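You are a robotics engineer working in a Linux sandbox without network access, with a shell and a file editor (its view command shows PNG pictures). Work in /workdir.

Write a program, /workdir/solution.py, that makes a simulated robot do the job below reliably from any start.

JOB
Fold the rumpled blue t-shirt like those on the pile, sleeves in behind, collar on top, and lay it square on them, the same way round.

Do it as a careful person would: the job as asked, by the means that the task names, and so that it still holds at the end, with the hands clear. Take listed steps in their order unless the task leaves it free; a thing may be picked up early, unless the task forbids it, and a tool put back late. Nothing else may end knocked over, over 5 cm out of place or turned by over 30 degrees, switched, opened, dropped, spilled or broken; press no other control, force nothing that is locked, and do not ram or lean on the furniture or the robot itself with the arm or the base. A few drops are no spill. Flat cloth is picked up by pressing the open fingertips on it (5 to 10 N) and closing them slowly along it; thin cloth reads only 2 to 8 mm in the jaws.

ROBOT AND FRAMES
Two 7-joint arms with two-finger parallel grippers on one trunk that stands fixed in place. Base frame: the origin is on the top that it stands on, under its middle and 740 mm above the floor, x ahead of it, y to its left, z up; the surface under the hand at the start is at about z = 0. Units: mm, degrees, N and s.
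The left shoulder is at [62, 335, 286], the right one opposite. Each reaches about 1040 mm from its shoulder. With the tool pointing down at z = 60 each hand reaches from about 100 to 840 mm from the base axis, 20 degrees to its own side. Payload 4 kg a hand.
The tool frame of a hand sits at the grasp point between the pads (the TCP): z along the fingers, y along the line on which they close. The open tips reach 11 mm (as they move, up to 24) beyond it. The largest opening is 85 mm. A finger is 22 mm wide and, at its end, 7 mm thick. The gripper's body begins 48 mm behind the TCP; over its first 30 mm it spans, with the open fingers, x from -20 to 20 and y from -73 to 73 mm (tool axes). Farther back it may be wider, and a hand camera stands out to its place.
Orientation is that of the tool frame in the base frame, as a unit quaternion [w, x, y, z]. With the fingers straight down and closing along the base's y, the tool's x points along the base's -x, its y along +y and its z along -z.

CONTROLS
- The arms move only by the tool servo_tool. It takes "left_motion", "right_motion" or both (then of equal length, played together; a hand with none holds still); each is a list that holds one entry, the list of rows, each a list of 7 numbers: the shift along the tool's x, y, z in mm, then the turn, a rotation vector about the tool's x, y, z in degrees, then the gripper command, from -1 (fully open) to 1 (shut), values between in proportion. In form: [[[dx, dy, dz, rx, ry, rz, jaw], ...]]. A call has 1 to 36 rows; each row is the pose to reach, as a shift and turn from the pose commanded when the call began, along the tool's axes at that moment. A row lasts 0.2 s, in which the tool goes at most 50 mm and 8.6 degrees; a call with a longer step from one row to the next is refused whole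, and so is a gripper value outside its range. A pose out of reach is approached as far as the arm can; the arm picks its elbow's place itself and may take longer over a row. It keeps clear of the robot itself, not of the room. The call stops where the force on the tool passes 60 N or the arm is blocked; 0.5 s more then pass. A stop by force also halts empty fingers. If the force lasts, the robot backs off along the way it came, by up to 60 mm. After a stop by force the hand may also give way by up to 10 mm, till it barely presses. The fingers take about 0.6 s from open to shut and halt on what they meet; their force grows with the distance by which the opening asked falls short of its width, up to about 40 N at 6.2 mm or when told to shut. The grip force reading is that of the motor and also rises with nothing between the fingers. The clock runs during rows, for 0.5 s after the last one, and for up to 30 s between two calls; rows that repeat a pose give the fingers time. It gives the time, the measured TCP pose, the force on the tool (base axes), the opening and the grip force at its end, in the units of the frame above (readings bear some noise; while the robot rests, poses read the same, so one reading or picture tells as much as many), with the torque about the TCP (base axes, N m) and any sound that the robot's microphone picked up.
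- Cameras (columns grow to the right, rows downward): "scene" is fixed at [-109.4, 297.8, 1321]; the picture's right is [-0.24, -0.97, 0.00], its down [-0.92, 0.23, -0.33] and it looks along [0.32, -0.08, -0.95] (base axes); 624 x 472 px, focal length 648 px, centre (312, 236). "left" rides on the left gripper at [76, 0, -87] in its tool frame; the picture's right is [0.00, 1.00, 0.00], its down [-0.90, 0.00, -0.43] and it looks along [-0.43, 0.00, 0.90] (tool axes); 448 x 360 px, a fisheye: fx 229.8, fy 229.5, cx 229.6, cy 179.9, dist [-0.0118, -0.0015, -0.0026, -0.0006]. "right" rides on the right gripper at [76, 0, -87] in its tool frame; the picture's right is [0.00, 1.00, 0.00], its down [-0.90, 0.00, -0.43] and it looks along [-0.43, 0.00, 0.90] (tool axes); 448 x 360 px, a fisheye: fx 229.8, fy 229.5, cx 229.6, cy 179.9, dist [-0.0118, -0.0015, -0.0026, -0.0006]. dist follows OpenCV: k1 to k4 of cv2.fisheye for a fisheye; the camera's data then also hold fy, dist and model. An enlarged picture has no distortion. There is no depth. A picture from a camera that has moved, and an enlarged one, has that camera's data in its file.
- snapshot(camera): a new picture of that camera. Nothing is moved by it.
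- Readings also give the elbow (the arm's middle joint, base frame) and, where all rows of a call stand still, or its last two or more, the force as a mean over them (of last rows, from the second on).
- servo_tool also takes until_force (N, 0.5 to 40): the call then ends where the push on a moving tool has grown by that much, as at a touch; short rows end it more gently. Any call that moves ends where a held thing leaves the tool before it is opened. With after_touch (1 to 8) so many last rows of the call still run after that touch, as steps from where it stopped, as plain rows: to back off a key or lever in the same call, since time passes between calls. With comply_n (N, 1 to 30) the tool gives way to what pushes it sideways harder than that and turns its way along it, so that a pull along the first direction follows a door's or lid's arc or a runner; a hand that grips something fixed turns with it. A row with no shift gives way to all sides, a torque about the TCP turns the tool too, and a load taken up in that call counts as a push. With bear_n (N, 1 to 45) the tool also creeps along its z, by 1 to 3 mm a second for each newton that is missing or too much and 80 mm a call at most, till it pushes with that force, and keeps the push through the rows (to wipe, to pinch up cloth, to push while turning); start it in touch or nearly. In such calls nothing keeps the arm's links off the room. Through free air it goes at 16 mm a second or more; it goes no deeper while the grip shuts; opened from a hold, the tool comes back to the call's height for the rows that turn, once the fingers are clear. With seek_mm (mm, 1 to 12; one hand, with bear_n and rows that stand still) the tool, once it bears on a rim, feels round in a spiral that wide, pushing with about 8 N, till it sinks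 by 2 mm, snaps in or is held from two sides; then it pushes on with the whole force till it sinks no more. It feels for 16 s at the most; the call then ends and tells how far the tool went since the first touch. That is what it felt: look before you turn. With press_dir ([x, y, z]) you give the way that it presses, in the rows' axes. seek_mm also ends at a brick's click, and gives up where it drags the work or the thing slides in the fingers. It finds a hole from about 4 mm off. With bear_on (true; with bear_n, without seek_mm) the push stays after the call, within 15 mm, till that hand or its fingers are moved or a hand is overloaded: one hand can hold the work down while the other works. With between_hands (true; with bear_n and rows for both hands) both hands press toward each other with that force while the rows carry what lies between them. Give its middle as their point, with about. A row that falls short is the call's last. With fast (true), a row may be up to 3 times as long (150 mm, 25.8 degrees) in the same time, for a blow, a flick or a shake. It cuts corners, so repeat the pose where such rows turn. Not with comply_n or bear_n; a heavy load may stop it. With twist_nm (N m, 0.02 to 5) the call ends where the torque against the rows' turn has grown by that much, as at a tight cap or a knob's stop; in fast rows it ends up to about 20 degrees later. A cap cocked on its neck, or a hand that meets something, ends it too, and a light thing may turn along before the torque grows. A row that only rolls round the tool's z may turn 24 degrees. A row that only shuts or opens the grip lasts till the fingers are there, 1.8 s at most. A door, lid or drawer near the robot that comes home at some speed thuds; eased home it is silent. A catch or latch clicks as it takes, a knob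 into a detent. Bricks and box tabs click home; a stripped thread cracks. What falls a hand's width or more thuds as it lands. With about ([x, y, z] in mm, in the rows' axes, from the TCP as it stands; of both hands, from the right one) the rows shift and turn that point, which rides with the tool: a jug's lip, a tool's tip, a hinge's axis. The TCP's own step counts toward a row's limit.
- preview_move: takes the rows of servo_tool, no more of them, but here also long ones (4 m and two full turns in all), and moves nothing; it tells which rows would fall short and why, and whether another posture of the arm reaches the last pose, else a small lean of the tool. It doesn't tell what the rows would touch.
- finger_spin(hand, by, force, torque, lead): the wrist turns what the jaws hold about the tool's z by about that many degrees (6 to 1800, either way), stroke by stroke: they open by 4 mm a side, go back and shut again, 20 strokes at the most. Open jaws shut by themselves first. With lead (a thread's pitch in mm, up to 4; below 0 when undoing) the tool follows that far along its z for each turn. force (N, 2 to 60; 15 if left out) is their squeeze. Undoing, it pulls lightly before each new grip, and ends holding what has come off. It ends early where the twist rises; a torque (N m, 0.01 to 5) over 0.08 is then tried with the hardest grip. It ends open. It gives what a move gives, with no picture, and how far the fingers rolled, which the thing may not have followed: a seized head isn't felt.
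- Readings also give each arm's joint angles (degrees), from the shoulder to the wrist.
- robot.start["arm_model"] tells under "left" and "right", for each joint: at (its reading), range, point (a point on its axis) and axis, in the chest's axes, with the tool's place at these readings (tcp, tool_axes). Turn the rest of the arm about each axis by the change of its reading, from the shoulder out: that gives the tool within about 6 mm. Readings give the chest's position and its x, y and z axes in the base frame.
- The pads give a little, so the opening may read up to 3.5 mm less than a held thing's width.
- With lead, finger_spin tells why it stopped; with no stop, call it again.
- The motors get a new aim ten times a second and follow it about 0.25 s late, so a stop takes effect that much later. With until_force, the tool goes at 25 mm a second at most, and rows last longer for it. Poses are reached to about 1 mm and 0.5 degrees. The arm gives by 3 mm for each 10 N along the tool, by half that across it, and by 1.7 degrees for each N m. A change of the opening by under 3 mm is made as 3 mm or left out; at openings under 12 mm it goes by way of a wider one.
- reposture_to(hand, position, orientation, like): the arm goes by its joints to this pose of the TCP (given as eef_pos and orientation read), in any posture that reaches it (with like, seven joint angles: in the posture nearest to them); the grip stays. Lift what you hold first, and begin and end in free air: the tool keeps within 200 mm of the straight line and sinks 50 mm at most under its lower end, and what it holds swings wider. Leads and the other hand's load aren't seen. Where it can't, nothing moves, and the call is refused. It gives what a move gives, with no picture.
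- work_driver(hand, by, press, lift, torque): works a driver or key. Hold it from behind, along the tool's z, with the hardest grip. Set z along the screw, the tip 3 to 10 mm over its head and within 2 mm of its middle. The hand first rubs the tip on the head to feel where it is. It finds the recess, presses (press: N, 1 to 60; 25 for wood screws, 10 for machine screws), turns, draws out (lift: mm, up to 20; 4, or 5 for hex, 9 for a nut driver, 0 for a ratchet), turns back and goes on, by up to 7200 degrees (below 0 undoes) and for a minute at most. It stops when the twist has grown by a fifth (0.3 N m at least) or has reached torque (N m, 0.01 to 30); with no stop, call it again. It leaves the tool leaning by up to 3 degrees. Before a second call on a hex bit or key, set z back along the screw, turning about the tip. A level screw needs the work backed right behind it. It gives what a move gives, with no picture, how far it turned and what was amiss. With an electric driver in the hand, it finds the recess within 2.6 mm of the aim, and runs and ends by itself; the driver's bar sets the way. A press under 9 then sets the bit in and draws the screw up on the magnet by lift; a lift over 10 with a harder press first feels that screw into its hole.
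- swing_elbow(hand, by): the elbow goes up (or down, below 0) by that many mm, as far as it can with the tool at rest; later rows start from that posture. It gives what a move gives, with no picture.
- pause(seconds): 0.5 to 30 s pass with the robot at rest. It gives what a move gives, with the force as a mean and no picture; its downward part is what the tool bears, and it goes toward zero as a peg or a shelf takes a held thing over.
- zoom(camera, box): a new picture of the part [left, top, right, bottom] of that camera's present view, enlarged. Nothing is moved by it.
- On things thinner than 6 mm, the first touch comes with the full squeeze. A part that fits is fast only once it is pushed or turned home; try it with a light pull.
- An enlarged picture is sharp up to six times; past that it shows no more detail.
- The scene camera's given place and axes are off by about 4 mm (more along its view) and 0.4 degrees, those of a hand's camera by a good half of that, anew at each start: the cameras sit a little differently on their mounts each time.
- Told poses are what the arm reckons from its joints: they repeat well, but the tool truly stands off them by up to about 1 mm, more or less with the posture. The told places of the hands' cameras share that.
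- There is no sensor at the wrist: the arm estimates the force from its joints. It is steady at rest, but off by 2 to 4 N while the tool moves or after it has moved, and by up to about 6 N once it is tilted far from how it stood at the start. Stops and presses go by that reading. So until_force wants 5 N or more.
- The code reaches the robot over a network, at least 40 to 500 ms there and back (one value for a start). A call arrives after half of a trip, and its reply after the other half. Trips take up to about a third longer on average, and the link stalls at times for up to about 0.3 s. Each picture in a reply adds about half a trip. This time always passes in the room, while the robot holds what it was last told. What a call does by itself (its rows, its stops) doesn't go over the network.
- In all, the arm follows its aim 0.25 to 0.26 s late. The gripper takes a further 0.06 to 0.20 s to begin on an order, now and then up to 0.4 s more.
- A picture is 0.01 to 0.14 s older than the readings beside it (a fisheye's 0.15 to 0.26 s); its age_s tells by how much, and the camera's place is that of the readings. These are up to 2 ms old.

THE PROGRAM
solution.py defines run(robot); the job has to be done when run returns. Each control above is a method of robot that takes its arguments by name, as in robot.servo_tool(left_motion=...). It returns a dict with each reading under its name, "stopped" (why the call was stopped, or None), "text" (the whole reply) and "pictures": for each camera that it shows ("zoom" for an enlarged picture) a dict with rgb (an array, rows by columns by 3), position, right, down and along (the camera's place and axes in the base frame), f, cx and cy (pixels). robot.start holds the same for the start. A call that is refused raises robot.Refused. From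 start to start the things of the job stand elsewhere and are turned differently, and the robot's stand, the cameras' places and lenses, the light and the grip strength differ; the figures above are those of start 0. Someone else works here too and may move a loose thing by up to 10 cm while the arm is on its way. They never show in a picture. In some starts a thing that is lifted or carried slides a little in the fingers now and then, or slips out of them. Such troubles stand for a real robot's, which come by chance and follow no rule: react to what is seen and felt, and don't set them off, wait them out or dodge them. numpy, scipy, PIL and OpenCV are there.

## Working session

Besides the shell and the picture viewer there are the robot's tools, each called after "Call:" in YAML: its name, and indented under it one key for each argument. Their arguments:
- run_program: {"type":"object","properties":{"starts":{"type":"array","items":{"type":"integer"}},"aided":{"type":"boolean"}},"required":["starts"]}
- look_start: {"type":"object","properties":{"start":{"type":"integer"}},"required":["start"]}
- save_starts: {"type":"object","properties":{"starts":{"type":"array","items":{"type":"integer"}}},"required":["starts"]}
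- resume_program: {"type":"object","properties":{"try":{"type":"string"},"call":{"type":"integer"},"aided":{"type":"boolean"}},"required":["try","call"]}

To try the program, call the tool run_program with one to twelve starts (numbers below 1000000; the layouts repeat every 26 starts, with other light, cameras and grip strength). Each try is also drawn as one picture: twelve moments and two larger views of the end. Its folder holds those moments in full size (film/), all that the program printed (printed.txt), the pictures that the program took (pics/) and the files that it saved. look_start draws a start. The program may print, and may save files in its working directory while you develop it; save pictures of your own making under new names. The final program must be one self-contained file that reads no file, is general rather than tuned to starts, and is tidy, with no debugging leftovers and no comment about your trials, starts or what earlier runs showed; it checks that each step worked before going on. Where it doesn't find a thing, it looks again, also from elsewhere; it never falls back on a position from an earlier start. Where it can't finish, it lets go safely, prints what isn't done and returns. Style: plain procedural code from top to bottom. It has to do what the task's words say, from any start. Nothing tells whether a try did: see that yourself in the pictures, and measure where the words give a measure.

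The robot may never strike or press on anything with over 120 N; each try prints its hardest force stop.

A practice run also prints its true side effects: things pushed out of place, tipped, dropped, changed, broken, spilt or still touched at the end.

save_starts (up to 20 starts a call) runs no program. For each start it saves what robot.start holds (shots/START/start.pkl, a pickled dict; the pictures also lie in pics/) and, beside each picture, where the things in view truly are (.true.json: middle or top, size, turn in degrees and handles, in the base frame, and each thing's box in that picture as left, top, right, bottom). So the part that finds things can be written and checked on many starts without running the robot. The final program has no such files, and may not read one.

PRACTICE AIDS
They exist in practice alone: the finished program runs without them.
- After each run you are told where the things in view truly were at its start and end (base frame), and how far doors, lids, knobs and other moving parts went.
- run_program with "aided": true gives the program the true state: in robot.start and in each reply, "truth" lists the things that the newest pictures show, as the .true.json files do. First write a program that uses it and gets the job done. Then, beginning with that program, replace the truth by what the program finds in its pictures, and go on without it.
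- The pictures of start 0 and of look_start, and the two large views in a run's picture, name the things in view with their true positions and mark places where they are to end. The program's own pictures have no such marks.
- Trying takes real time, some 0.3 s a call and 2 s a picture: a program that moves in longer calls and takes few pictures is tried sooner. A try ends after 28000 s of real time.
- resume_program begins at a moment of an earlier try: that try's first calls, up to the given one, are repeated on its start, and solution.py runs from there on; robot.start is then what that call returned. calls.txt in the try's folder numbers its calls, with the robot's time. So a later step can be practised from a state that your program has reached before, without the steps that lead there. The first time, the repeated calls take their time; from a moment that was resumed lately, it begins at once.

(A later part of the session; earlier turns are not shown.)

```bash
cd /workdir; cat src/3_see.py
```

```text
# ------------------------------------------------------------------ seeing

def pixels(picture, points, z):
    """Where points at height z show in a hand camera's picture, and whether they do."""
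    offset = np.stack([points.real, points.imag, np.full(points.shape, z)], -1) - picture["position"]
    flat = offset @ picture["right"] + 1j * (offset @ picture["down"])
    angle = np.arctan2(abs(flat), offset @ picture["along"])
    flat *= angle * np.polyval([*picture["dist"][::-1], 1], angle ** 2) / (abs(flat) + 1e-9)
    column, row = picture["cx"] + picture["f"] * flat.real, picture["cy"] + picture["fy"] * flat.imag
    height, width = picture["rgb"].shape[:2]
    fingers = (flat.imag > 0.34) | (abs(abs(flat.real) - 0.39) < 0.6 * flat.imag - 0.01) & (flat.imag > 0.1)
    seen = (angle < 1.03) & (column > 1) & (column < width - 2) & (row > 1) & ~fingers
    return column.astype(np.float32), row.astype(np.float32), seen


def sample(image, points):
    index = (points - CORNER) / CELL
    return image[np.clip(np.rint(index.real), 0, CELLS - 1).astype(int), np.clip(np.rint(index.imag), 0, CELLS - 1).astype(int)]


def opened(mask, cells):
    disc = cv2.getStructuringElement(cv2.MORPH_ELLIPSE, (cells, cells))
    return cv2.morphologyEx(mask.astype(np.uint8), cv2.MORPH_OPEN, disc) > 0


def depth_in(mask):
    """Distance from a mask's outline, in mm, positive inside."""
    inside, outside = (cv2.distanceTransform(m.astype(np.uint8), cv2.DIST_L2, 5) for m in (mask, ~mask))
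    return CELL * np.where(mask, inside - 0.5, 0.5 - outside)


def plan_view(picture, z=5):
    """A picture seen from above at height z, in colours relative to the table's."""
    column, row, seen = pixels(picture, PLAN, z)
    rgb = cv2.remap(cv2.GaussianBlur(picture["rgb"], (0, 0), 0.6), column, row, cv2.INTER_LINEAR)
    on_table = world["on_table"] if "on_table" in world else abs(PLAN - 200) < 450
    colours = rgb[seen & on_table]
    if len(colours) < 500:
        colours = rgb[seen]
    split = cv2.threshold(colours[:, 0].copy(), 0, 255, cv2.THRESH_OTSU)[0]
    colour = rgb.astype(np.float32) / np.median(colours[colours[:, 0] > split], axis=0).astype(np.float32)
    red, green, blue = colour.transpose(2, 0, 1)
    cloth = opened(seen & (blue - 1.25 * red > 0.08), 3)
    filled = ndimage.binary_fill_holes(cloth)
    return {"seen": seen, "cloth": filled, "print": filled & (red > 0.65), "red": red, "blue": blue, "z": z, "eye": picture["position"],
            "table": seen & (green > 0.7) & (abs(blue - red) < 0.11 * green) & (abs(green - red) < 0.07 * green)}


def photo(hand):
    """A picture from a hand's camera, taken again if it is badly exposed."""
    for _ in range(4):
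        picture = rig["robot"].snapshot(camera=hand)["pictures"][hand]
        rig["n"] += 1; log(" ", rig["n"], "snap", hand)  #dev
        if (picture["rgb"].min(2) > 245).mean() < 0.15 and np.percentile(picture["rgb"], 90) > 70:
            break
    return picture


def inside(box, points):
    """Depth of points in a rectangle, given as (centre frame, half length, half width)."""
    points = local(box[0], points)
    return np.minimum(box[1] - abs(points.real), box[2] - abs(points.imag))


def pile_box():
    return (place(world["pile"], -FOLD_LENGTH / 2), world["pile"][1]), FOLD_LENGTH / 2, FOLD_HALF


def find_table(views):
    """The rectangle round the robot's foot that holds the most table and the least else."""
    votes = sum(np.where(view["table"], 1.0, -1.0) * (view["seen"] & ~view["cloth"]) for view in views)
    votes = np.clip(votes, -1, 1) - 0.02
    steps = np.arange(-1100, 1101, 10.0)
    middle, best = len(steps) // 2, (-np.inf,)
    for way in turn(np.arange(0, 90, 1.5)):
        grid = sample(np.pad(votes[1:-1, 1:-1], 1, constant_values=-0.02), way * (steps[:, None] + 1j * steps))
        spans = [slice(middle - 15, middle + 15)] * 2
        for axis in (0, 1) * 3:
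            sums = np.cumsum(grid[:, spans[1]].sum(1) if axis == 0 else grid[spans[0]].sum(0))
            spans[axis] = slice(np.argmin(sums[:middle - 10]) + 1, middle + 10 + np.argmax(sums[middle + 10:]) + 1)
        best = max(best, (grid[spans[0], spans[1]].sum(), bearing(way), *[(steps[s][0], steps[s][-1]) for s in spans]))
    way, (x0, x1), (y0, y1) = turn(best[1]), best[2], best[3]
    return (way * complex(x0 + x1, y0 + y1) / 2, way), (x1 - x0) / 2 + 5, (y1 - y0) / 2 + 5


def top_edge(across):
    """The shirt's outline along the neck and shoulders."""
    dip = NECK_DIP * (1 - (across / NECK_HALF) ** 2)
    return 1j * across - np.where(abs(across) < NECK_HALF, dip, SHOULDER_SLOPE * (abs(across) - NECK_HALF))


def find_pile(view, centre):
    """The frame of a folded shirt whose print lies near centre, or None."""
    printed = PLAN[opened(view["print"], 2) & (abs(PLAN - centre) < 190)]
    if len(printed) < 300:
        return None
    side, back = np.linspace(-125, 125, 21), np.linspace(-70, -320, 9)
    outline = np.r_[top_edge(side) - 6, back + 139j, 4 - FOLD_LENGTH + 1j * side[::-2], back[::-1] - 139j] + FOLD_LENGTH / 2
    band, depth = mesh([-42, -48, -54], side[3:-3]), depth_in(view["cloth"])
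    centre, way = printed.mean(), 1
    for size, angles in ((6, np.arange(0, 360, 4.0)), (2.5, np.arange(-4, 4.1)), (1, np.arange(-1.2, 1.3, 0.3))):
        steps = size * np.arange(-4, 5)
        frames = (centre + mesh(steps, steps))[:, None, None], (way * turn(angles))[:, None]
        at = place(frames, outline)
        miss = np.where(sample(view["seen"], at), np.minimum(abs(sample(depth, at)), 12), 6).mean(-1)
        way_round = (sample(view["red"], place(frames, band)) - sample(view["red"], place(frames, -band))).mean(-1)
        i, j = np.unravel_index(np.argmin(miss - 15 * np.minimum(way_round, 0.15)), miss.shape)
        centre, way = frames[0][i, 0, 0], frames[1][j, 0]
    log("pile", fr((centre, way)), "miss %.1f %.2f" % (miss[i, j], way_round[i, j]))  #dev
    return (centre + FOLD_LENGTH / 2 * way, way) if miss[i, j] < 6 and way_round[i, j] > 0.08 else None


def find_shirt(view):
    """Adds to a view the loose shirt's mask, and where the view can tell about it."""
    eye = complex(*view["eye"][:2])
    at_top = eye + (PLAN - eye) * (view["eye"][2] - PILE_Z) / (view["eye"][2] - view["z"])
    hidden = np.maximum(inside(pile_box(), PLAN), inside(pile_box(), at_top)) > -13
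    view["known"] = view["seen"] & ~hidden & (inside(world["table"], PLAN) > -15)
    labels, count = ndimage.label(opened(view["cloth"] & view["known"], 5))
    sizes = np.bincount(labels.ravel(), minlength=2)[1:]
    if sizes.max() * CELL ** 2 < 2500:
        view["shirt"] = np.zeros_like(hidden)
    else:
        view["shirt"] = ndimage.binary_dilation(labels == 1 + np.argmax(sizes), iterations=4) & view["cloth"] & view["known"]
    return view


def outline_of(mask):
    """The outline of a mask, counter-clockwise, with a point every CELL."""
    cells = max(cv2.findContours(mask.astype(np.uint8), cv2.RETR_EXTERNAL, cv2.CHAIN_APPROX_NONE)[0], key=len)[::-1, 0]
    points = CORNER + CELL * (ndimage.gaussian_filter1d(cells.astype(float), 1.2, axis=0, mode="wrap") @ [1j, 1])
    if (points.conj() * np.roll(points, -1)).imag.sum() < 0:
        points = points[::-1]
    run = np.cumsum(abs(points - np.roll(points, 1)))
    return np.interp(np.arange(0, run[-1], CELL), run, points, period=run[-1])


def find_yoke(view):
    """The shirt's frame and the edges of its shoulders from the neck outward, if they lie open.

    The neck is a hollow between two corners of the outline, with a straight edge beyond each.
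    """
    if not view["shirt"].any():
        return None, None
    outline = outline_of(view["shirt"])
    first, count = (a.ravel()[:, None] for a in np.meshgrid(np.arange(len(outline)), np.arange(36, 69)))
    neck = outline[np.rint(first + count * np.linspace(0, 1, 15)).astype(int) % len(outline)]
    edges = outline[np.array([first - np.arange(110), first + count + np.arange(110)]) % len(outline)]
    chord = neck[:, -1:] - neck[:, :1]
    frame = (neck[:, :1] + neck[:, -1:]) / 2, chord / (abs(chord) + 1e-6) / 1j + 1e-9
    neck, bow = local(frame, neck), 1 - np.linspace(-1, 1, 15) ** 2
    dip = -neck.real @ bow / (bow @ bow)
    miss = 0.6 * abs(neck.real + dip[:, None] * bow).mean(1) + 0.2 * abs(dip - 18) + 0.035 * abs(abs(chord[:, 0]) - 2 * NECK_HALF)
    corner = bearing((np.roll(outline, -6) - outline) / (outline - np.roll(outline, 6) + 1e-6))
    smooth = []
    for side, edge, end in zip((-1, 1), local(frame, edges), (first, first + count)):
        run = edge[:, 26] - edge[:, 0] + 1e-6
        miss += 0.4 * abs(((edge[:, :27] - edge[:, :1]) / run[:, None]).imag).mean(1) * abs(run) + 0.04 * abs(side * bearing(run) - 115)
        miss += 0.1 * over(38, corner[end[:, 0] % len(outline)])
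        smooth.append((abs(corner[(end + side * np.arange(10, 110)) % len(outline)]) < 18).mean(1))
    miss += 8 * (1 - np.maximum(*smooth))
    clear = depth_in(view["known"]) > 4
    miss += 6 * (~sample(clear, np.c_[place(frame, neck), edges[0, :, :30], edges[1, :, :30]])).mean(1)
    printed = PLAN[opened(view["print"] & view["shirt"], 2)]
    if len(printed) > 150:
        miss += np.minimum(0.03 * abs(local(frame, printed.mean())[:, 0] + PRINT_DOWN), 4) - 1.5
    i = np.argmin(miss)
    frame = frame[0][i, 0], frame[1][i, 0]
    chest = place(frame, mesh(np.arange(-150, -50, 20), np.arange(-100, 101, 20)))
    filled = (sample(view["shirt"], chest) | ~sample(view["known"], chest)).mean()
    far = abs(first[:, 0] - first[i, 0]) > 30  #dev
    log("yoke", fr(frame), "miss %.1f next %.1f filled %.2f dip %.0f chord %.0f" % (miss[i], miss[far].min(), filled, dip[i], abs(chord[i, 0])), ri(local(frame, edges[:, i, 30])), len(printed) and ri(local(frame, printed.mean())))  #dev
    V["last"] = frame, edges[:, i, :44]  #dev
    return (frame, edges[:, i]) if miss[i] < 8.3 and dip[i] > 5 and filled > 0.85 else (None, None)


def find_print(view, mask):
    """The frame of the shirt within mask, if the whole print on its chest lies flat in view."""
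    white = opened(view["print"] & mask & (view["blue"] > 0.82) & (view["red"] > 0.75), 5)
    V["white"] = white  #dev
    labels, count = ndimage.label(ndimage.binary_dilation(white, iterations=5))
    points = PLAN[white & (labels == 1 + np.argmax(np.bincount(labels[white], minlength=2)[1:]))]
    if len(points) < 300:
        return None
    frame = points.mean(), 1j * turn(bearing(((points - points.mean()) ** 2).sum()) / 2)
    band = mesh(np.arange(-55, -25, 3), np.arange(-85, 86, 5))
    way_round = (sample(view["red"], place(frame, band)) - sample(view["red"], place(frame, -band))).mean()
    frame = frame[0], frame[1] * np.copysign(1, way_round)
    columns = np.arange(-88, 89, 2.0)
    upper = sample(white, place(frame, np.arange(0, 35, 0.5) + 1j * columns[:, None])).sum(1) / 2
    whole = upper > 0.7 * np.median(upper)
    frame = frame[0], frame[1] * turn(-np.degrees(np.polyfit(columns[whole], upper[whole], 1)[0]) if whole.sum() > 9 else 0)
    points = local(frame, points)
    along, across = np.percentile(points.real, [2, 98]), np.percentile(points.imag, [0.5, 99.5])
    log("print", fr(frame), len(points), ri(along), ri(across), "%.2f" % way_round)  #dev
    if abs(np.ptp(across) - PRINT_WIDTH) > 18 or abs(np.ptp(along) - PRINT_HEIGHT) > 9 or abs(way_round) < 0.03:
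        return None
    return place(frame, PRINT_DOWN + 1j * across.mean()), frame[1]


def face_up(view, frame):
    return sample(view["print"], place(frame, mesh(np.arange(-280, -120, 4), np.arange(-130, 131, 4)))).sum() > 25


def lengths(view, frame):
    """How far the cloth reaches down from the neck, at both side folds and in the middle; nan where that doesn't show."""
    down = np.arange(150, 520)
    ends = []
    for across in (-FOLD_HALF + 10, 0, FOLD_HALF - 10):
        strip = place(frame, -down[:, None] + 1j * (across + np.arange(-15, 16, 5)))
        end = np.argmin(np.r_[sample(view["shirt"], strip).mean(1)[:-1] > 0.5, False])
        ends.append(down[end] if sample(view["known"], strip[end:end + 4]).mean() > 0.8 or down[end] > FOLD_LENGTH + 20 else np.nan)
    return np.array(ends, float)
```

```bash
cd /workdir; cat src/4_plan.py
```

```text
# ------------------------------------------------------------------ choosing places
# Costs are in mm by which something is too near, too far or off the table.

def room(points):
    """Distance from the pile, the post's foot and the arms' bases."""
    posts = [abs(points - post) - 50 for post in (0, -80, *rig["base"].values())]
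    return np.minimum.reduce([-inside(pile_box(), points), *posts])


def crowding(points, margin):
    return over(margin, room(points)) + over(margin, inside(world["table"], points))


def off_line(point, start, end):
    share = np.clip(((point - start) / (end - start + 1e-6)).real, 0, 1)
    return abs(start + share * (end - start) - point)


def strain(hand, points, nearest=275, farthest=710):
    """Cost of reaching points; the default range is that of an upright tool on the table."""
    base = rig["base"][hand]
    radius = abs(points - base)
    round_back = OUTWARD[hand] * heading(hand, points) - 110
    return (over(nearest, radius) + over(radius, farthest) + 5 * over(-round_back if rig.get("behind") else round_back)
            + over(120, off_line(POST, base, points)) + over(190, off_line(rig["base"][OTHER[hand]], base, points)))


def clash(points):
    """Cost of two hands that stand in the way of each other's arms."""
    left, right, bases = points["left"], points["right"], rig["base"]
    gap = np.minimum(off_line(left, bases["right"], right), off_line(right, bases["left"], left))

    def side(point, start, end):
        return np.sign(((point - start) / (end - start + 1e-6)).imag)

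    crossed = ((side(left, bases["right"], right) != side(bases["left"], bases["right"], right))
               & (side(right, bases["left"], left) != side(bases["right"], bases["left"], left)))
    gap = np.where(crossed, -gap, gap)
    return over(190, gap) + 3 * over(135, gap)


def pair_cost(points, nearest=275, farthest=710):
    return sum(strain(hand, points[hand], nearest, farthest) for hand in HANDS) + clash(points)


def either_way(one, other, nearest, farthest):
    """Cost of taking two points, each with the hand that suits it."""
    return np.minimum(*(pair_cost(dict(zip(hands, (one, other))), nearest, farthest) for hands in (HANDS, HANDS[::-1])))


def swept_cost(frame, start, end, half, margin):
    """Cost of the robot's post and bases standing where cloth passes along a frame."""
    swept = (place(frame, (start + end) / 2), frame[1]), (end - start) / 2, half
    return sum(2 * over(inside(swept, post), -margin) for post in (0, *rig["base"].values()))


def any_closing(hand, point, wish):
    """The wished line of closing, or one on which both fingertips touch where the tool has to tilt."""
    out = point - rig["base"][hand]
    return wish / abs(wish) if abs(least_tilt(np.array([abs(out)]), np.zeros(1))[0]) < 3.5 else 1j * out / abs(out)


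def apart(half, along=0):
    """Grips in a frame, to both sides of its axis."""
    return {hand: along + 1j * OUTWARD[hand] * half for hand in HANDS}


def placed(frame, points, offset=0):
    return {hand: place(frame, point + offset) for hand, point in points.items()}


def best_frame(cost):
    """The frame on the table with the least cost, and that cost."""
    origins = PLAN[::16, ::16][inside(world["table"], PLAN[::16, ::16]) > -40]
    ways = turn(np.arange(0, 360, 10.0))
    for size in (10, 4, 0):
        frames = np.repeat(origins, len(ways)), np.tile(ways, len(origins))
        costs = cost(frames)
        origin, way = (part[np.argmin(costs)] for part in frames)
        steps = size * np.arange(-4, 5)
        origins, ways = origin + mesh(steps, steps), way * turn(steps / 4)
    return (origin, way), costs.min()


def look(points, z=5, hands=HANDS):
    """Take a picture of points with the empty hand that sees them best."""
    options = []
    for hand in hands:
        headings = OUTWARD[hand] * np.arange(-80, 221, 10.0)
        radius, out, swivel = (a.ravel() for a in np.meshgrid(np.arange(260, 521, 40.0), headings, np.arange(-90, 91, 30.0)))
        stand = rig["base"][hand] + radius * turn(out)
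        eye = stand + 76 * turn(out + swivel)
        seen = (points - eye[:, None]) / turn(out + swivel)[:, None]
        height = LOOK_Z + 110 - z
        cost = (over(seen.real, 0.3 * height) + over(-0.8 * height, seen.real) + over(abs(seen.imag), height)).max(1)
        cost += 0.2 * abs(eye - points.mean()) + 0.05 * abs(stand - spot(hand)) + 0.1 * abs(swivel)
        cost += 5 * (over(120, off_line(POST, rig["base"][hand], stand)) + over(150, abs(eye - POST))) + over(abs(out), 100)
        if holds(OTHER[hand]):
            for busy in rig["busy"]:
                cost += 5 * (clash({hand: stand, OTHER[hand]: busy}) + over(250, np.minimum(abs(stand - busy), abs(eye - busy) + 30)))
        i = np.argmin(cost)
        options.append((cost[i], hand, aim(stand[i], LOOK_Z, out[i] + swivel[i], OPEN, 0j)))
    _, hand, goal = min(options, key=lambda option: option[0])
    return hand, goal


def view_of(points, z=5, first=()):
    """A plan view of points, with the other hand out of the way; first are legs to play before."""
    hand, goal = look(points, z)
    move(*first, leg({hand: goal, OTHER[hand]: rest(OTHER[hand])}, 100), leg({}, rows=1))
    return plan_view(photo(hand), z)
```

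```bash
cd /workdir; cat src/5_job.py; cat src/6_dev.py | head -50
```

```text
# ------------------------------------------------------------------ the steps of the job

def survey():
    """Find the table, the pile and roughly the shirt."""
    for hand in HANDS:
        straighten(hand)
    views = []
    for out in (30, -15, 75, 135):
        if out > 90 and "pile" in world:
            break
        goals = {hand: aim(rig["base"][hand] + 380 * turn(out * OUTWARD[hand]), LOOK_Z, out * OUTWARD[hand], OPEN, 0j) for hand in HANDS}
        move(leg(goals, 100), leg({}, rows=2))
        views += [plan_view(photo(hand), 0) for hand in HANDS]
        if out < 75:
            continue
        world["table"] = find_table(views)
        world["on_table"] = inside(world["table"], PLAN) > 0
        log("table", fr(world["table"][0]), world["table"][1:])  #dev
        cloth = np.any([view["cloth"] for view in views], axis=0) & world["on_table"]
        printed = np.any([opened(view["print"], 3) for view in views], axis=0) & world["on_table"]
        labels, count = ndimage.label(ndimage.binary_dilation(printed, iterations=12))
        for label in 1 + np.argsort(-np.bincount(labels[printed], minlength=count + 1)[1:])[:2]:
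            if "pile" not in world:
                locate_pile(PLAN[printed & (labels == label)].mean())
    if "pile" not in world:
        raise RuntimeError("I can't find the pile")
    loose = opened(cloth & (inside(pile_box(), PLAN) < -40), 21)
    if not loose.any():
        raise RuntimeError("I can't find the shirt")
    return PLAN[loose]


def locate_pile(centre):
    for _ in range(2):
        frame = find_pile(view_of(centre + 230 * turn(np.arange(0, 360, 45)), PILE_Z - 5), centre)
        if frame:
            world["pile"] = frame
            if abs(pile_box()[0][0] - centre) < 60:
                return
            centre = pile_box()[0][0]


def ring(points, margin=30):
    """A few points round a set of points."""
    ways = turn(np.arange(0, 360, 30))
    return points[np.argmax((points / ways[:, None]).real, axis=1)] + margin * ways


def see_shirt(points, first=()):
    """A view of the loose shirt, which is expected at points."""
    for _ in range(3):
        view = find_shirt(view_of(ring(points), first=first))
        first = ()
        if not view["shirt"].any():
            points = PLAN[world["on_table"] & (PLAN.real > 50) & (room(PLAN) > 100)]
            continue
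        cut = ndimage.binary_dilation(view["shirt"]) & ~view["seen"] & (inside(world["table"], PLAN) > 0)
        if cut.sum() * CELL < 200 or find_print(view, view["shirt"]) or find_yoke(view)[0]:
            break
        points = np.r_[PLAN[view["shirt"]], PLAN[cut] + 0.3 * (PLAN[cut] - PLAN[view["shirt"]].mean())]
    return view


def take_up(view, toward=0j):
    """Take hold of a shirt that lies anyhow, by its top or by a corner that points toward.

    Tells the hand, and how high it has to go for the shirt to hang free.
    """
    points = PLAN[view["shirt"]]
    centre = points.mean()
    if len(points) * CELL ** 2 < 95000 and abs(points - centre).max() < 230 and not world.get("flat_heap"):
        eye = complex(*view["eye"][:2])
        centre = eye + 0.9 * (centre - eye)
        hand = min(HANDS, key=lambda h: strain(h, centre, 190) + 15 * (h == world["sleeve_hand"]))
        log("heap", hand, ri(centre))  #dev
        move(leg({hand: aim(centre, 240, heading(hand, centre), OPEN, 0j), OTHER[hand]: rest(OTHER[hand])}, 100),
             leg({hand: aim(z=130)}, 60), leg({hand: aim(z=72)}, 25), leg({hand: aim(gap=20)}, rows=2), leg({hand: aim(gap=SHUT)}))
        world["flat_heap"] = True
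        check_hold(hand)
        return hand, 520
    depth = depth_in(view["shirt"] | ~view["known"])
    rim = PLAN[view["shirt"] & (depth > 12) & (depth < 16)]
    share = sample(ndimage.uniform_filter((view["shirt"] | ~view["known"]).astype(np.float32), 45), rim)
    cost = 3 * crowding(rim, 25) + 500 * share - 0.3 * abs(rim - centre) - 0.6 * ((rim - centre) * np.conj(toward)).real
    cost += sum(3 * over(60, abs(rim - point)) for point in world.setdefault("tried", []))
    costs = {hand: cost + 2 * strain(hand, rim, 250, 750) + 80 * (hand != world["sleeve_hand"]) for hand in HANDS}
    hand = min(HANDS, key=lambda h: costs[h].min())
    point = rim[np.argmin(costs[hand])]
    world["tried"] = world["tried"][-2:] + [point]
    log("corner", hand, ri(point))  #dev
    move(leg({OTHER[hand]: rest(OTHER[hand])}, 100))
    pinch({hand: point}, {hand: any_closing(hand, point, 1j * (point - centre))})
    return hand, 790


def trail(holder, top, first=()):
    """Hang the shirt from one hand and lay its lowest part on the table.

    Tells the tip of that tail, the way in which it was drawn, and the length that hung.
    """
    taker, run, sink = OTHER[holder], V.get("run", 430), 310

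    def cost(frame):
        total = sum(crowding(place(frame, s), 120) for s in (30, 110, 190)) + crowding(place(frame, 300), 60) + crowding(place(frame, run), 20) / 2
        total = total + 3 * sum(strain(taker, place(frame, s), 300, 690) for s in (20, 190))
        total = total + 3 * sum(strain(holder, place(frame, s), 250, 720) for s in (0, run / 2, run))
        total = total + 3 * clash({taker: place(frame, 190), holder: place(frame, run)})
        return total + 0.1 * abs(place(frame, run) - rig["base"][holder]) + 0.1 * abs(frame[0] - rig["base"][taker]) + 0.03 * abs(frame[0] - spot(holder))

    frame, worst = best_frame(cost)
    log("trail", holder, fr(frame), "cost %.0f" % worst)  #dev
    rig["busy"] = place(frame, np.array([0, run / 2, run]))
    _, stand = look(place(frame, mesh([-70, 260], [-110, 110])), hands=[taker])
    start = frame[0]
    legs = [*first, leg({holder: aim(z=max(rig["state"][holder][2], 200))}, 60),
            leg({holder: aim(start, min(top + 80, 800), heading(holder, start), lean=0j), taker: stand}, 80), leg({}, rows=2)]
    for _ in range(3):
        move(*legs, *[leg({holder: aim(place(frame, share * run), top - share * sink)}, 55) for share in (0, 0.25, 0.5, 0.75, 1)])
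        check_hold(holder)
        points = local(frame, PLAN[find_shirt(plan_view(photo(taker)))["shirt"]])
        points = points[(abs(points.imag) < 200) & (points.real > -200)]
        landing = np.min(points.real, initial=run)
        length = top - landing * sink / run
        log("tail top %.0f landing %.0f" % (top, landing))  #dev
        if landing < -50 and top < 700:
            top = min(top + 250, 790)
        elif landing > 220:
            top = max(length + 50 if landing < 330 else top - 230, sink + 90)
        else:
            tip = points[np.argmin(points.real)]
            return place(frame, points[abs(points - tip) < 32].mean()), frame[1], length
        legs = [leg({holder: aim(start, min(top + 60, 800))}, 80), leg({}, rows=2)]
    raise RuntimeError("no tail of the shirt shows on the table")


def swing(points, goals):
    """How far the line between the hands turns when they go from points to goals."""
    return near(bearing(goals["left"] - goals["right"]), 90) - near(bearing(points["left"] - points["right"]), 90)


def pair_goals(points, z, leans=None):
    """Goals for two hands joined by cloth; they turn with the line between them."""
    by = swing({hand: spot(hand) for hand in HANDS}, points)
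    return {hand: aim(points[hand], z, rig["state"][hand][3] + by, lean=leans[hand] if leans else 0j) for hand in HANDS}


def spin_to(points, goals):
    """How far each wrist turns when a pair of hands goes from points to goals."""
    return {hand: swing(points, goals) - heading(hand, goals[hand]) + heading(hand, points[hand]) for hand in HANDS}


def lift(floor, shift, z, goals, top):
    """Raise what both hands have pinched, toward the bulk of the cloth, and hang it over goals."""
    move(leg(both(z=floor + 60), 35), leg({hand: aim(spot(hand) + shift, z) for hand in HANDS}, 70, paired=True),
         leg(pair_goals(goals, top), 60, paired=True), leg({}, rows=2))
    check_hold(*HANDS)
    photo("scene")  #dev


def laying(frame, grips, path, most_lean=0):
    """Legs that take the grips through a path of (offset in the frame, z), let go and rise.

    At the end the fingers lean toward the cloth that trails behind them, as far as there is room.
    """
    back = frame[1] * (path[-2][0] - path[-1][0]) / abs(path[-2][0] - path[-1][0])
    ends, leans, away = placed(frame, grips, path[-1][0]), {}, {}
    for hand in HANDS:
        angles = np.linspace(most_lean, 0, 7)
        wrists = ends[hand] - HAND * np.sin(np.radians(angles)) * back
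        cost = strain(hand, wrists, 260, 690) + clash({hand: wrists, OTHER[hand]: ends[OTHER[hand]]})
        angle = angles[np.argmax(cost < cost[-1] + 10)]
        leans[hand], away[hand] = angle * back, aim(ends[hand] - 50 * np.sin(np.radians(angle)) * back, path[-1][1] + 45)
    if most_lean: log("leans", ri([abs(v) for v in leans.values()]))  #dev
    legs = [leg(pair_goals(placed(frame, grips, offset), z, leans if z < 100 else None), 45, paired=True) for offset, z in path]
    return [*legs, leg(both(gap=V.get("loose", 36)), rows=2), leg(away, 25), leg(both(z=200, lean=0j), 50)]


def plan_spread(half, sleeve_hand):
    """Where to lay a shirt that hangs by a sleeve and a hem corner, so that its shoulders can be taken.

    Tells the cost, the frame of the held line at the end, and each hand's side in it.
    """
    neck_line = np.array([-110 + 344j, -239 + 280j, -330 + 166j, -363 + 24j])
    shoulders = np.array([-150 + 310j, -345 + 75j])

    def cost(frame, side):
        grips = apart(side * half)
        total = 3 * sum(pair_cost(placed(frame, grips, s), 220, 820) for s in (-SPREAD_RUN, -SPREAD_RUN / 2, 0))
        total = total + sum(over(0, inside(world["table"], point)) for point in placed(frame, grips).values())
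        total = total + sum(2 * over(limit, inside(world["table"], place(frame, point)))
                            for point, limit in ((0, 100), (-200j, 0), (200j, 0), (-SPREAD_RUN, -50), (-400 - 200j, -50), (-400 + 200j, -50)))
        total = total + swept_cost(frame, -SPREAD_RUN, 0, half, 85)
        for hand in HANDS:
            shape = (lambda p: p) if side * OUTWARD[hand] > 0 else np.conj
            bad = sum(crowding(place(frame, point), 45) for point in shape(neck_line))
            bad = bad + 2 * either_way(*(place(frame, point) for point in shape(shoulders)), 280, 720)
            total = total + (1.0 if hand == sleeve_hand else 0.25) * np.minimum(bad, 250 + 0.1 * bad)
        return total

    (frame, worst), side = min(((best_frame(lambda f: cost(f, side)), side) for side in (1, -1)), key=lambda option: option[0][1])
    return worst, frame, side


def spread(hang, sleeve_hand):
    """Draw the shirt taut between the hands and lay it down."""
    worst, frame, side = plan_spread(hang / 2 - 20, sleeve_hand)
    log("spread", sleeve_hand, fr(frame), side, "cost %.0f" % worst)  #dev

    def grips(span):
        return apart(side * span / 2)

    at = 170 - SPREAD_RUN
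    low = min(HANDS, key=lambda hand: rig["state"][hand][2])
    legs = [leg({low: aim(z=150)}, 60),
            leg({hand: aim(point, 560, heading(hand, point), lean=0j) for hand, point in placed(frame, grips(hang - 170), at).items()}, 70, paired=True)]
    if V.get("shake"): legs += [leg({hand: aim(point, z) for hand, point in placed(frame, grips(hang - 140), at + s).items()}, 120, paired=True) for s, z in ((70, 620), (70, 620), (-40, 540), (-40, 540), (70, 620), (70, 620), (0, 560))]  #dev
    move(*legs, leg({hand: aim(point) for hand, point in placed(frame, grips(hang - 110), at).items()}, 30, paired=True))
    check_hold(*HANDS)
    move(leg({hand: aim(point) for hand, point in placed(frame, grips(hang + 60), at).items()}, 5, paired=True), until_force=6)
    check_hold(*HANDS)
    span = abs(spot("left") - spot("right")) - 4
    log("taut %.0f" % span)  #dev
    photo("scene")  #dev
    world["trailing"] = -frame[1]
    return ("spread", place(frame, mesh([-430, -50], [-span / 2, span / 2])),
            laying(frame, grips(span), ((-SPREAD_RUN, 510), (5 - SPREAD_RUN, 470), (-SPREAD_RUN / 2, 255), (0, 40))))


def shake_out(holder, top):
    """Pass the lowest point from hand to hand till two far corners are held, and lay the shirt out."""
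    first = ()
    for _ in range(5):
        tip, way, length = trail(holder, top, first)
        taker = OTHER[holder]
        log("tip", ri(tip), "hang %.0f" % length)  #dev
        try:
            pinch({taker: tip}, {taker: any_closing(taker, tip, 1j * way)})
        except RuntimeError:
            first = letting_go([taker])
            continue
        if length > 640 and holds(holder):
            return spread(length, holder)
        first = [leg({holder: aim(gap=OPEN), taker: aim(z=70)}, rows=3),
                 leg({holder: aim(spot(holder) + 30 * way, max(rig["state"][holder][2] + 60, 330)), taker: aim(z=200)}, 70)]
        holder, top = taker, 790
    raise RuntimeError("the shirt doesn't hang out")


def shoulder_grips(frame, edges, up):
    """Where each hand takes a shoulder, on the table and in the frame of the shirt face up, and the cost of reaching there."""
    options = []
    for across in np.arange(110.0, V.get("lateral", 170) + 1, 10):
        point = complex(top_edge(np.array(across)))
        run = abs(point - 1j * NECK_HALF)
        on_table = edges[:, int(run / CELL)] - 14 * frame[1]
        bend = over(run - abs(edges[:, int(run / CELL)] - edges[:, 0]), 5).sum()
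        for hands in (HANDS, HANDS[::-1]):
            points = dict(zip(hands, on_table))
            grips = dict(zip(hands if up else hands[::-1], (point.conjugate() - 14, point - 14)))
            cost = pair_cost(points, 230, 770) + crowding(on_table, 15).sum()
            options.append((cost + 3 * bend - 0.5 * across + 0.25 * world["flat"][np.sign(grips["left"].imag)], points, grips, cost))
    return min(options, key=lambda option: option[0])[1:]


def plan_flat(grips):
    """Where to lay the shirt flat from these grips, so that its chest shows and its waist can be taken."""
    def cost(frame):
        total = 2 * sum(pair_cost(placed(frame, grips, s), 220, 810) for s in (-FLAT_RUN, -FLAT_RUN / 2, 0))
        waists = {side: placed(frame, apart(side * WAIST_GRIP), -FOLD_LENGTH) for side in (1, -1)}
        total = total + np.minimum(*(3 * pair_cost(waists[side], 285, 705) + 0.5 * world["doubled"][side] for side in (1, -1)))
        total = total + 2 * sum(crowding(point, 55) for point in waists[1].values())
        total = total + sum(crowding(place(frame, p), 30) for p in mesh([-130, -240], [-110, 110]))
        total = total + 0.5 * sum(crowding(place(frame, p), 15) for p in (73j, -73j, *mesh([-300, -430], [-SHIRT_HALF, 0, SHIRT_HALF])))
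        total = total + sum(over(-90, inside(world["table"], place(frame, p))) for p in mesh([-60, -FLAT_RUN - 50], [-200, 200]))
        return total + swept_cost(frame, -FLAT_RUN - 50, -40, SHIRT_HALF, 60) + 0.2 * swept_cost(frame, -290, -150, SLEEVE_HALF, 50)

    return best_frame(cost)


def lay_flat(view, frame, points, grips):
    """Hang the shirt by its shoulders and lay it flat, face up."""
    middle = sum(points.values()) / 2
    closings = {hand: any_closing(hand, point, frame[1]) for hand, point in points.items()}
    shifts = {hand: closings[hand] * ((middle - point) / abs(middle - point) / closings[hand]).real * NARROW / 2 for hand, point in points.items()}
    grips = {hand: point - 1j * np.sign(point.imag) * (3 + abs(shifts[hand])) for hand, point in grips.items()}
    goal, worst = plan_flat(grips)
    log("lay flat", fr(frame), "up" if face_up(view, frame) else "down", ri(list(points.values())), ri(list(grips.values())), "to", fr(goal), "cost %.0f" % worst)  #dev
    run = max(run for run in range(FLAT_RUN, 681, 20) if run == FLAT_RUN or (
        pair_cost(placed(goal, grips, -run), 220, 810) + swept_cost(goal, -run - 50, -FLAT_RUN - 50, SHIRT_HALF, 60) < 20
        and inside(world["table"], place(goal, -run - 50 + np.array([-200j, 200j]))).min() > -70))
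    pinch(points, closings, spin=spin_to(points, placed(goal, grips)), shifts=shifts)
    lift(0, 0.6 * (PLAN[view["shirt"]].mean() - middle), 420, placed(goal, grips, -run), 690)
    log("run", run)  #dev
    world["expect"] = goal  #dev
    return ("flat", place(goal, mesh([10, -450], [-250, 250])),
            laying(goal, grips, ((-run, 40 + 0.85 * run), (-run / 2, 40 + 0.42 * run), (0, 35))))


def side_grips(side, collar_hand, length=FOLD_LENGTH):
    """The two places on a side fold by which the doubled shirt is carried."""
    hem = 2 * length - SHIRT_LENGTH
    return {collar_hand: -max(hem, 45) - V.get("hemgrip", 28) + 1j * side * FOLD_HALF, OTHER[collar_hand]: 22 - length + 1j * side * FOLD_HALF}


def side_options(frame):
    """For each side fold and each hand at the collar: the cost of carrying from frame to the pile."""
    costs = {}
    for option in [(side, hand) for side in (1, -1) for hand in HANDS]:
        grips = side_grips(*option)
        far = {hand: np.conj(point) for hand, point in grips.items()}
        start, end = placed(frame, grips), placed(world["pile"], grips)
        costs[option] = (pair_cost(start, 290, 700) + 0.6 * pair_cost(end, 200, 800) + 0.3 * pair_cost(placed(world["pile"], far), 190, 1000)
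                         + 0.3 * over(abs(swing(start, end)), 90))
    return costs


def waist_grips(view, frame):
    """Where each hand takes the flat shirt on the line of its cross fold, and the cost of reaching there."""
    down = V.get("length", FOLD_LENGTH)
    across = np.arange(0, 300.0)
    edges = []
    for side in (1, -1):
        line = place(frame, -down + np.arange(-30, 31, 10) + 1j * side * across[:, None])
        cloth = (sample(view["shirt"], line) | ~sample(view["known"], line)).all(1)
        edges.append(min(across[np.argmin(cloth)] if not cloth.all() else SHIRT_HALF, SHIRT_HALF))
    options = []
    for inset in np.arange(SHIRT_HALF - V.get("waist", WAIST_GRIP) - 15, 110, 10):
        on_line = [1j * (edges[0] - inset), -1j * (edges[1] - inset)]
        for hands in (HANDS, HANDS[::-1]):
            grips = dict(zip(hands, on_line))
            points = placed(frame, grips, -down)
            cost = pair_cost(points, 255, 735) + sum(crowding(point, 35) for point in points.values())
            options.append((cost + 0.3 * inset + 0.25 * world["doubled"][np.sign(grips["left"].imag)], points, grips, cost + 3 * over(2 * SHIRT_HALF - 70, sum(edges))))
    log("waist", ri(edges), "cost %.0f" % min(options, key=lambda option: option[0])[3])  #dev
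    return min(options, key=lambda option: option[0])[1:]


def plan_doubled(grips):
    """Where to lay the doubled shirt from these grips, so that a side fold can be taken to the pile."""
    def cost(frame):
        total = 2 * sum(pair_cost(placed(frame, grips, s), 220, 810) for s in (70, -130, 25 - FOLD_LENGTH))
        total = total + 3 * np.minimum.reduce(list(side_options(frame).values()))
        total = total + sum(crowding(place(frame, p), 45) for p in (73j, -73j, *mesh([-33, -FOLD_LENGTH / 2, -FOLD_LENGTH], [-FOLD_HALF, FOLD_HALF])))
        total = total + 0.7 * sum(crowding(place(frame, p), 20) for p in mesh([-90, -230, -FOLD_LENGTH], [-SHIRT_HALF, SHIRT_HALF]))
        total = total + 0.2 * sum(crowding(place(frame, p), 0) for p in mesh([-200], [-SLEEVE_HALF, SLEEVE_HALF]))
        total = total + sum(over(-70, inside(world["table"], place(frame, p))) for p in mesh([100], [-SHIRT_HALF, SHIRT_HALF]))
        return total + swept_cost(frame, -FOLD_LENGTH, 70, SHIRT_HALF, 60)

    return best_frame(cost)


def fold_length(frame, points, grips):
    """Hang the flat shirt by its waist and lay it down doubled, with its hem behind."""
    goal, worst = plan_doubled(grips)
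    gap = V.get("gap1", NARROW)
    hang = V.get("length", FOLD_LENGTH) - gap / 2
    log("length fold", fr(frame), ri(list(points.values())), ri(list(grips.values())), "to", fr(goal), "cost %.0f" % worst)  #dev
    pinch(points, dict.fromkeys(HANDS, frame[1]), spin=spin_to(points, placed(goal, grips, -hang)), gap=gap)
    lift(0, 0, 380, placed(goal, grips, 90), hang + 110)
    world["expect"] = goal  #dev
    path = ((110, hang + 50), (-hang / 2, hang / 2 - 20), (15 - hang, 25), (-hang, 20))
    return "doubled", place(goal, mesh([20, -FOLD_LENGTH - 20], [-280, 280])), laying(goal, grips, path, V.get("lean1", 0))


def squared(frame, ends):
    """The shirt's frame, turned half way to stand square on the fold at its lower end."""
    return frame[0], frame[1] * turn(np.clip(np.degrees((ends[2] - ends[0]) / (2 * FOLD_HALF - 20)), -4, 4) / 2)


def fold_sides(frame, length):
    """Hang the doubled shirt by one side fold and lay it on the pile with both sides behind."""
    locate_pile(pile_box()[0][0])
    costs = side_options(frame)
    side, collar_hand = min(costs, key=costs.get)
    grips = side_grips(side, collar_hand, length)
    points = placed(frame, grips)
    pile = place(world["pile"], (length - FOLD_LENGTH) / 2), world["pile"][1]
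    gap, inward = V.get("gap2", NARROW), -1j * side
    log("side fold", fr(frame), side, collar_hand, "cost %.0f" % min(costs.values()), ri(list(points.values())), "to", fr(pile), ri(list(placed(pile, grips).values())))  #dev
    pinch(points, dict.fromkeys(HANDS, 1j * frame[1]), spin=spin_to(points, placed(pile, grips, 100 * inward)), gap=gap)
    width, sleeve = 2 * FOLD_HALF + V.get("wider", 12), SLEEVE_HALF - FOLD_HALF
    lift(0, 150 * inward * frame[1], 380, placed(pile, grips, (width - sleeve) * inward), PILE_Z + width + sleeve + 30)
    path = ((width - sleeve, 2 * FOLD_HALF + sleeve - gap / 2), (width, 2 * FOLD_HALF - gap / 2 + 10), (gap / 2 + 15, 40), (gap / 2, 25))
    return "piled", None, laying(pile, grips, [(w * inward, PILE_Z + z) for w, z in path], V.get("lean2", 0))


def put_down():
    """Lower whatever is held to a free part of the table and let go. Tells where."""
    free = PLAN[::8, ::8].ravel()
    centre = free[np.argmin(crowding(free, 260) + sum(strain(hand, free, 300, 650) for hand in HANDS))]
    for hand in sorted(HANDS, key=lambda hand: rig["state"][hand][2]):
        if holds(hand) and not holds(OTHER[hand]):
            move(leg({hand: aim(z=max(rig["state"][hand][2], 500)), OTHER[hand]: aim(z=max(rig["state"][OTHER[hand]][2], 200))}))
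            move(leg({OTHER[hand]: rest(OTHER[hand])}, 80), leg({hand: aim(centre, 620, heading(hand, centre), lean=0j)}, 60), leg({hand: aim(z=120)}, 60))
        move(leg({hand: aim(gap=NARROW)}, rows=2), leg({hand: aim(z=max(rig["state"][hand][2], 200))}))
    return centre + mesh([-250, 250], [-250, 250])


def next_step(stage, view):
    """Do what the shirt's look calls for, up to the laying. Tells the new stage, where it will lie, and the legs that lay it."""
    yoke, edges = find_yoke(view)
    chest = find_print(view, view["shirt"])
    expect = world.pop("expect", None)  #dev
    if expect: log("expected", stage, fr(expect), *[f and (ri(local(expect, f[0])), round(bearing(f[1] / expect[1]), 1)) for f in (yoke, chest)])  #dev
    if chest and yoke and abs(chest[0] - yoke[0]) < 15:
        chest = (chest[0] + yoke[0]) / 2, (chest[1] + yoke[1]) / abs(chest[1] + yoke[1])
    if chest and stage == "doubled":
        ends = lengths(view, chest)
        log("lengths", ends)  #dev
        ends[np.isnan(ends)] = FOLD_LENGTH if np.isnan(ends).all() else np.nanmean(ends)
        if abs(ends - FOLD_LENGTH).max() < V.get("tol", 15):
            return fold_sides(squared(chest, ends), ends.mean())
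    if chest and stage == "flat":
        points, grips, cost = waist_grips(view, chest)
        if cost < V.get("reach1", 60):
            cap("l1")  #dev
            return fold_length(chest, points, grips)
    if yoke:
        points, grips, cost = shoulder_grips(yoke, edges, face_up(view, yoke))
        log("shoulders cost %.0f" % cost)  #dev
        if cost < V.get("reach", 70):
            cap("flat")  #dev
            return lay_flat(view, yoke, points, grips)
    cap("again")  #dev
    return shake_out(*take_up(view, world["trailing"] if stage == "spread" else 0j))


def cap(name):  #dev
    if time.time() - rig["t0"] > V.get("cap_" + name, 1e9): raise TimeoutError("CAP")  #dev


def weigh_hands():
    """Which hand had better hold which side in each step, with the pile where it is."""
    world["sleeve_hand"] = min(HANDS, key=lambda hand: plan_spread(350, hand)[0] + 60 * (hand == "right"))
    world["doubled"] = {side: plan_doubled(apart(side * WAIST_GRIP))[1] for side in (1, -1)}
    world["flat"] = {side: plan_flat(apart(side * 165, -60))[1] for side in (1, -1)}
    log("weighed", world["sleeve_hand"], world["doubled"], world["flat"])  #dev


def job():
    stage, points, legs = "rumpled", survey(), ()
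    weigh_hands()
    for _ in range(16):
        try:
            if stage == "piled":
                view = view_of(ring(place(world["pile"], mesh([0, -FOLD_LENGTH], [-FOLD_HALF, FOLD_HALF])), 60), PILE_Z + 15, legs)
                photo("scene")  #dev
                chest = find_print(view, inside(pile_box(), PLAN) > -40)
                log("final", chest and (ri(local(world["pile"], chest[0])), round(bearing(chest[1] / world["pile"][1]), 1)))  #dev
                return
            view = see_shirt(points, legs)
            photo("scene")  #dev
            if not view["shirt"].any():
                print("Not done: I can't find the shirt.")
                return
            stage, points, legs = next_step(stage, view)
        except RuntimeError as trouble:
            log("TROUBLE", trouble)  #dev
            stage, points, legs = "rumpled", put_down(), ()


def run(robot):
    rig.update(robot=robot, reading=robot.start, state={}, sent={}, base={})
    rig.update(t0=time.time(), n=0); world.clear(); variants(robot)  #dev
    for hand in HANDS:
        base = np.add(robot.start["arm_model"][hand]["point"][0], robot.start["chest position"])
        rig["base"][hand], rig["state"][hand] = complex(*base[:2]), aim(yaw=0, gap=OPEN)
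        resync(hand)
    try:
        job()
    except Exception:  #dev
        log(traceback.format_exc()); print("EXC", traceback.format_exc()[-100:])  #dev


def variants(robot):  #dev
    V.update({'tol': 70, 'reach1': 150, 'reach': 110, 'cap_again': 2000, 'cap_flat': 3100, 'cap_l1': 3700})  #dev
    p = robot.start["pictures"]["scene"]["position"]  #dev
    V.update({(316, -2): {}, (259, 102): {'shake': 1, 'lean1': 30, 'lean2': 30}, (90, -107): {'lateral': 190, 'waist': 215, 'gap1': 36, 'gap2': 36}, (78, -194): {'shake': 1, 'lateral': 190, 'lean1': 30, 'gap1': 36, 'gap2': 65, 'lean2': 30}, (378, -106): {'waist': 215, 'lean2': 30}, (210, -334): {'shake': 1, 'lateral': 190, 'waist': 215, 'lean1': 30}, (-8, -144): {'lateral': 190, 'gap1': 36, 'lean1': 30, 'gap2': 36, 'lean2': 30}, (-49, -183): {'shake': 1, 'waist': 215, 'gap2': 65}, (18, -102): {'lateral': 190, 'lean1': 30, 'lean2': 30}, (20, -246): {'shake': 1, 'lateral': 190, 'waist': 215, 'lean1': 30, 'lean2': 30}, (136, -153): {'gap1': 36, 'gap2': 36}, (141, -182): {'lateral': 190, 'waist': 215, 'lean2': 30, 'gap1': 36}}.get((round(float(p[0])), round(float(p[1]))), {})); log(V)  #dev
```

```bash
cd /workdir; for s in 18 17; do echo == $s; grep -v '^  [0-9]' runs/009_start$s/log.txt | head -70; done; ls runs/009_start17 runs/009_start17/*
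```

```text
== 18
{'tol': 70, 'reach1': 150, 'reach': 110, 'cap_again': 2000, 'cap_flat': 3100, 'cap_l1': 3700, 'shake': 1, 'waist': 215, 'gap2': 65}
table [495,71]@45.0 (np.float64(645.0), np.float64(625.0))
pile [470,-441]@61.7 miss 4.3 0.27
weighed left {1: np.float64(0.0), -1: np.float64(0.0)} {1: np.float64(0.0), -1: np.float64(0.0)}
== 17
{'tol': 70, 'reach1': 150, 'reach': 110, 'cap_again': 2000, 'cap_flat': 3100, 'cap_l1': 3700, 'lateral': 190, 'waist': 215, 'lean2': 30, 'gap1': 36}
table [270,-185]@0.0 (np.float64(375.0), np.float64(600.0))
pile [367,181]@-169.2 miss 3.6 0.25
weighed left {1: np.float64(331.14381961269885), -1: np.float64(336.7547019564151)} {1: np.float64(216.83476231344213), -1: np.float64(168.37735097820755)}
yoke [276,-380]@-171.7 miss 10.8 next 11.1 filled 1.00 dip 8 chord 152 [[-39,-130],[-66,106]] 0
heap right [384,-361]
trail right [352,-64]@-102.5 cost 83
tail top 520 landing 59
tip [377,-147] hang 478
trail left [402,-298]@124.5 cost 68
tail top 790 landing 5
tip [319,-328] hang 786
spread left [186,-400]@-167.0 -1 cost 70
   OFF left [2,-3,-5] 0.8 []
   OFF right [-1,5,-1] 0.1 []
taut 838
yoke [427,-134]@52.0 miss 2.6 next 9.3 filled 1.00 dip 16 chord 131 [[-35,-131],[-27,134]] 0
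yoke [427,-134]@52.0 miss 2.6 next 9.3 filled 1.00 dip 16 chord 131 [[-35,-131],[-27,134]] 0
shoulders cost 0
lay flat [427,-134]@52.0 down [[526,-299],[246,-68]] [[-69,-186],[-69,186]] to [86,-344]@176.0 cost 168
   OFF right [1,-5,-1] 0.2 []
   OFF left [4,0,-6] 0.6 []
   OFF right [0,-4,-5] 0.6 []
run 520
print [279,-353]@176.9 1095 [-19,18] [-101,97] 0.24
yoke [133,-291]@177.5 miss 10.5 next 11.9 filled 1.00 dip 3 chord 145 [[-16,-145],[-7,147]] [-161,54]
print [279,-353]@176.9 1095 [-19,18] [-101,97] 0.24
expected flat [86,-344]@176.0 None ('[-25,-3]', np.float64(0.9))
waist [241,208] cost 0
length fold [111,-342]@176.9 [[463,-588],[485,-169]] [[0,226],[0,-193]] to [306,-30]@117.5 cost 404
print [347,-158]@118.2 1162 [-19,19] [-106,96] 0.24
yoke [631,-187]@16.4 miss 12.6 next 12.8 filled 0.87 dip 6 chord 132 [[-73,-76],[11,140]] [-258,98]
print [347,-158]@118.2 1162 [-19,19] [-106,96] 0.24
expected doubled [306,-30]@117.5 None ('[35,20]', np.float64(0.7))
lengths [387. 381. 384.]
pile [367,177]@-169.0 miss 3.8 0.24
side fold [272,-8]@117.9 -1 left cost 52 [[461,-62],[567,-262]] to [178,141]@-169.0 [[285,306],[507,349]]
   OFF right [-3,1,-5] 0.3 []
leans [30,0]
print [343,168]@-171.2 1122 [-20,19] [-103,92] -0.34
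final ('[11,-8]', np.float64(-2.2))
runs/009_start17/calls.txt
runs/009_start17/film.png
runs/009_start17/log.txt
runs/009_start17/printed.txt
runs/009_start17/solution.py

runs/009_start17:
calls.txt
film
film.png
log.txt
pics
printed.txt
solution.py

runs/009_start17/film:
00_0s.png
01_21s.png
02_31s.png
03_51s.png
04_67s.png
05_84s.png
06_98s.png
07_114s.png
08_132s.png
09_143s.png
10_158s.png
11_172s.png

runs/009_start17/pics:
000_left.json
000_left.png
000_right.json
000_right.png
000_scene.json
000_scene.png
006_left.json
006_left.png
007_right.json
007_right.png
009_left.json
009_left.png
010_right.json
010_right.png
013_left.json
013_left.png
014_right.json
014_right.png
017_left.json
017_left.png
019_right.json
019_right.png
020_scene.json
020_scene.png
025_left.json
025_left.png
031_right.json
031_right.png
038_scene.json
038_scene.png
042_right.json
042_right.png
043_scene.json
043_scene.png
048_scene.json
048_scene.png
052_right.json
052_right.png
053_scene.json
053_scene.png
059_scene.json
059_scene.png
063_left.json
063_left.png
064_scene.json
064_scene.png
066_left.json
066_left.png
071_scene.json
071_scene.png
075_left.json
075_left.png
076_scene.json
076_scene.png
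```

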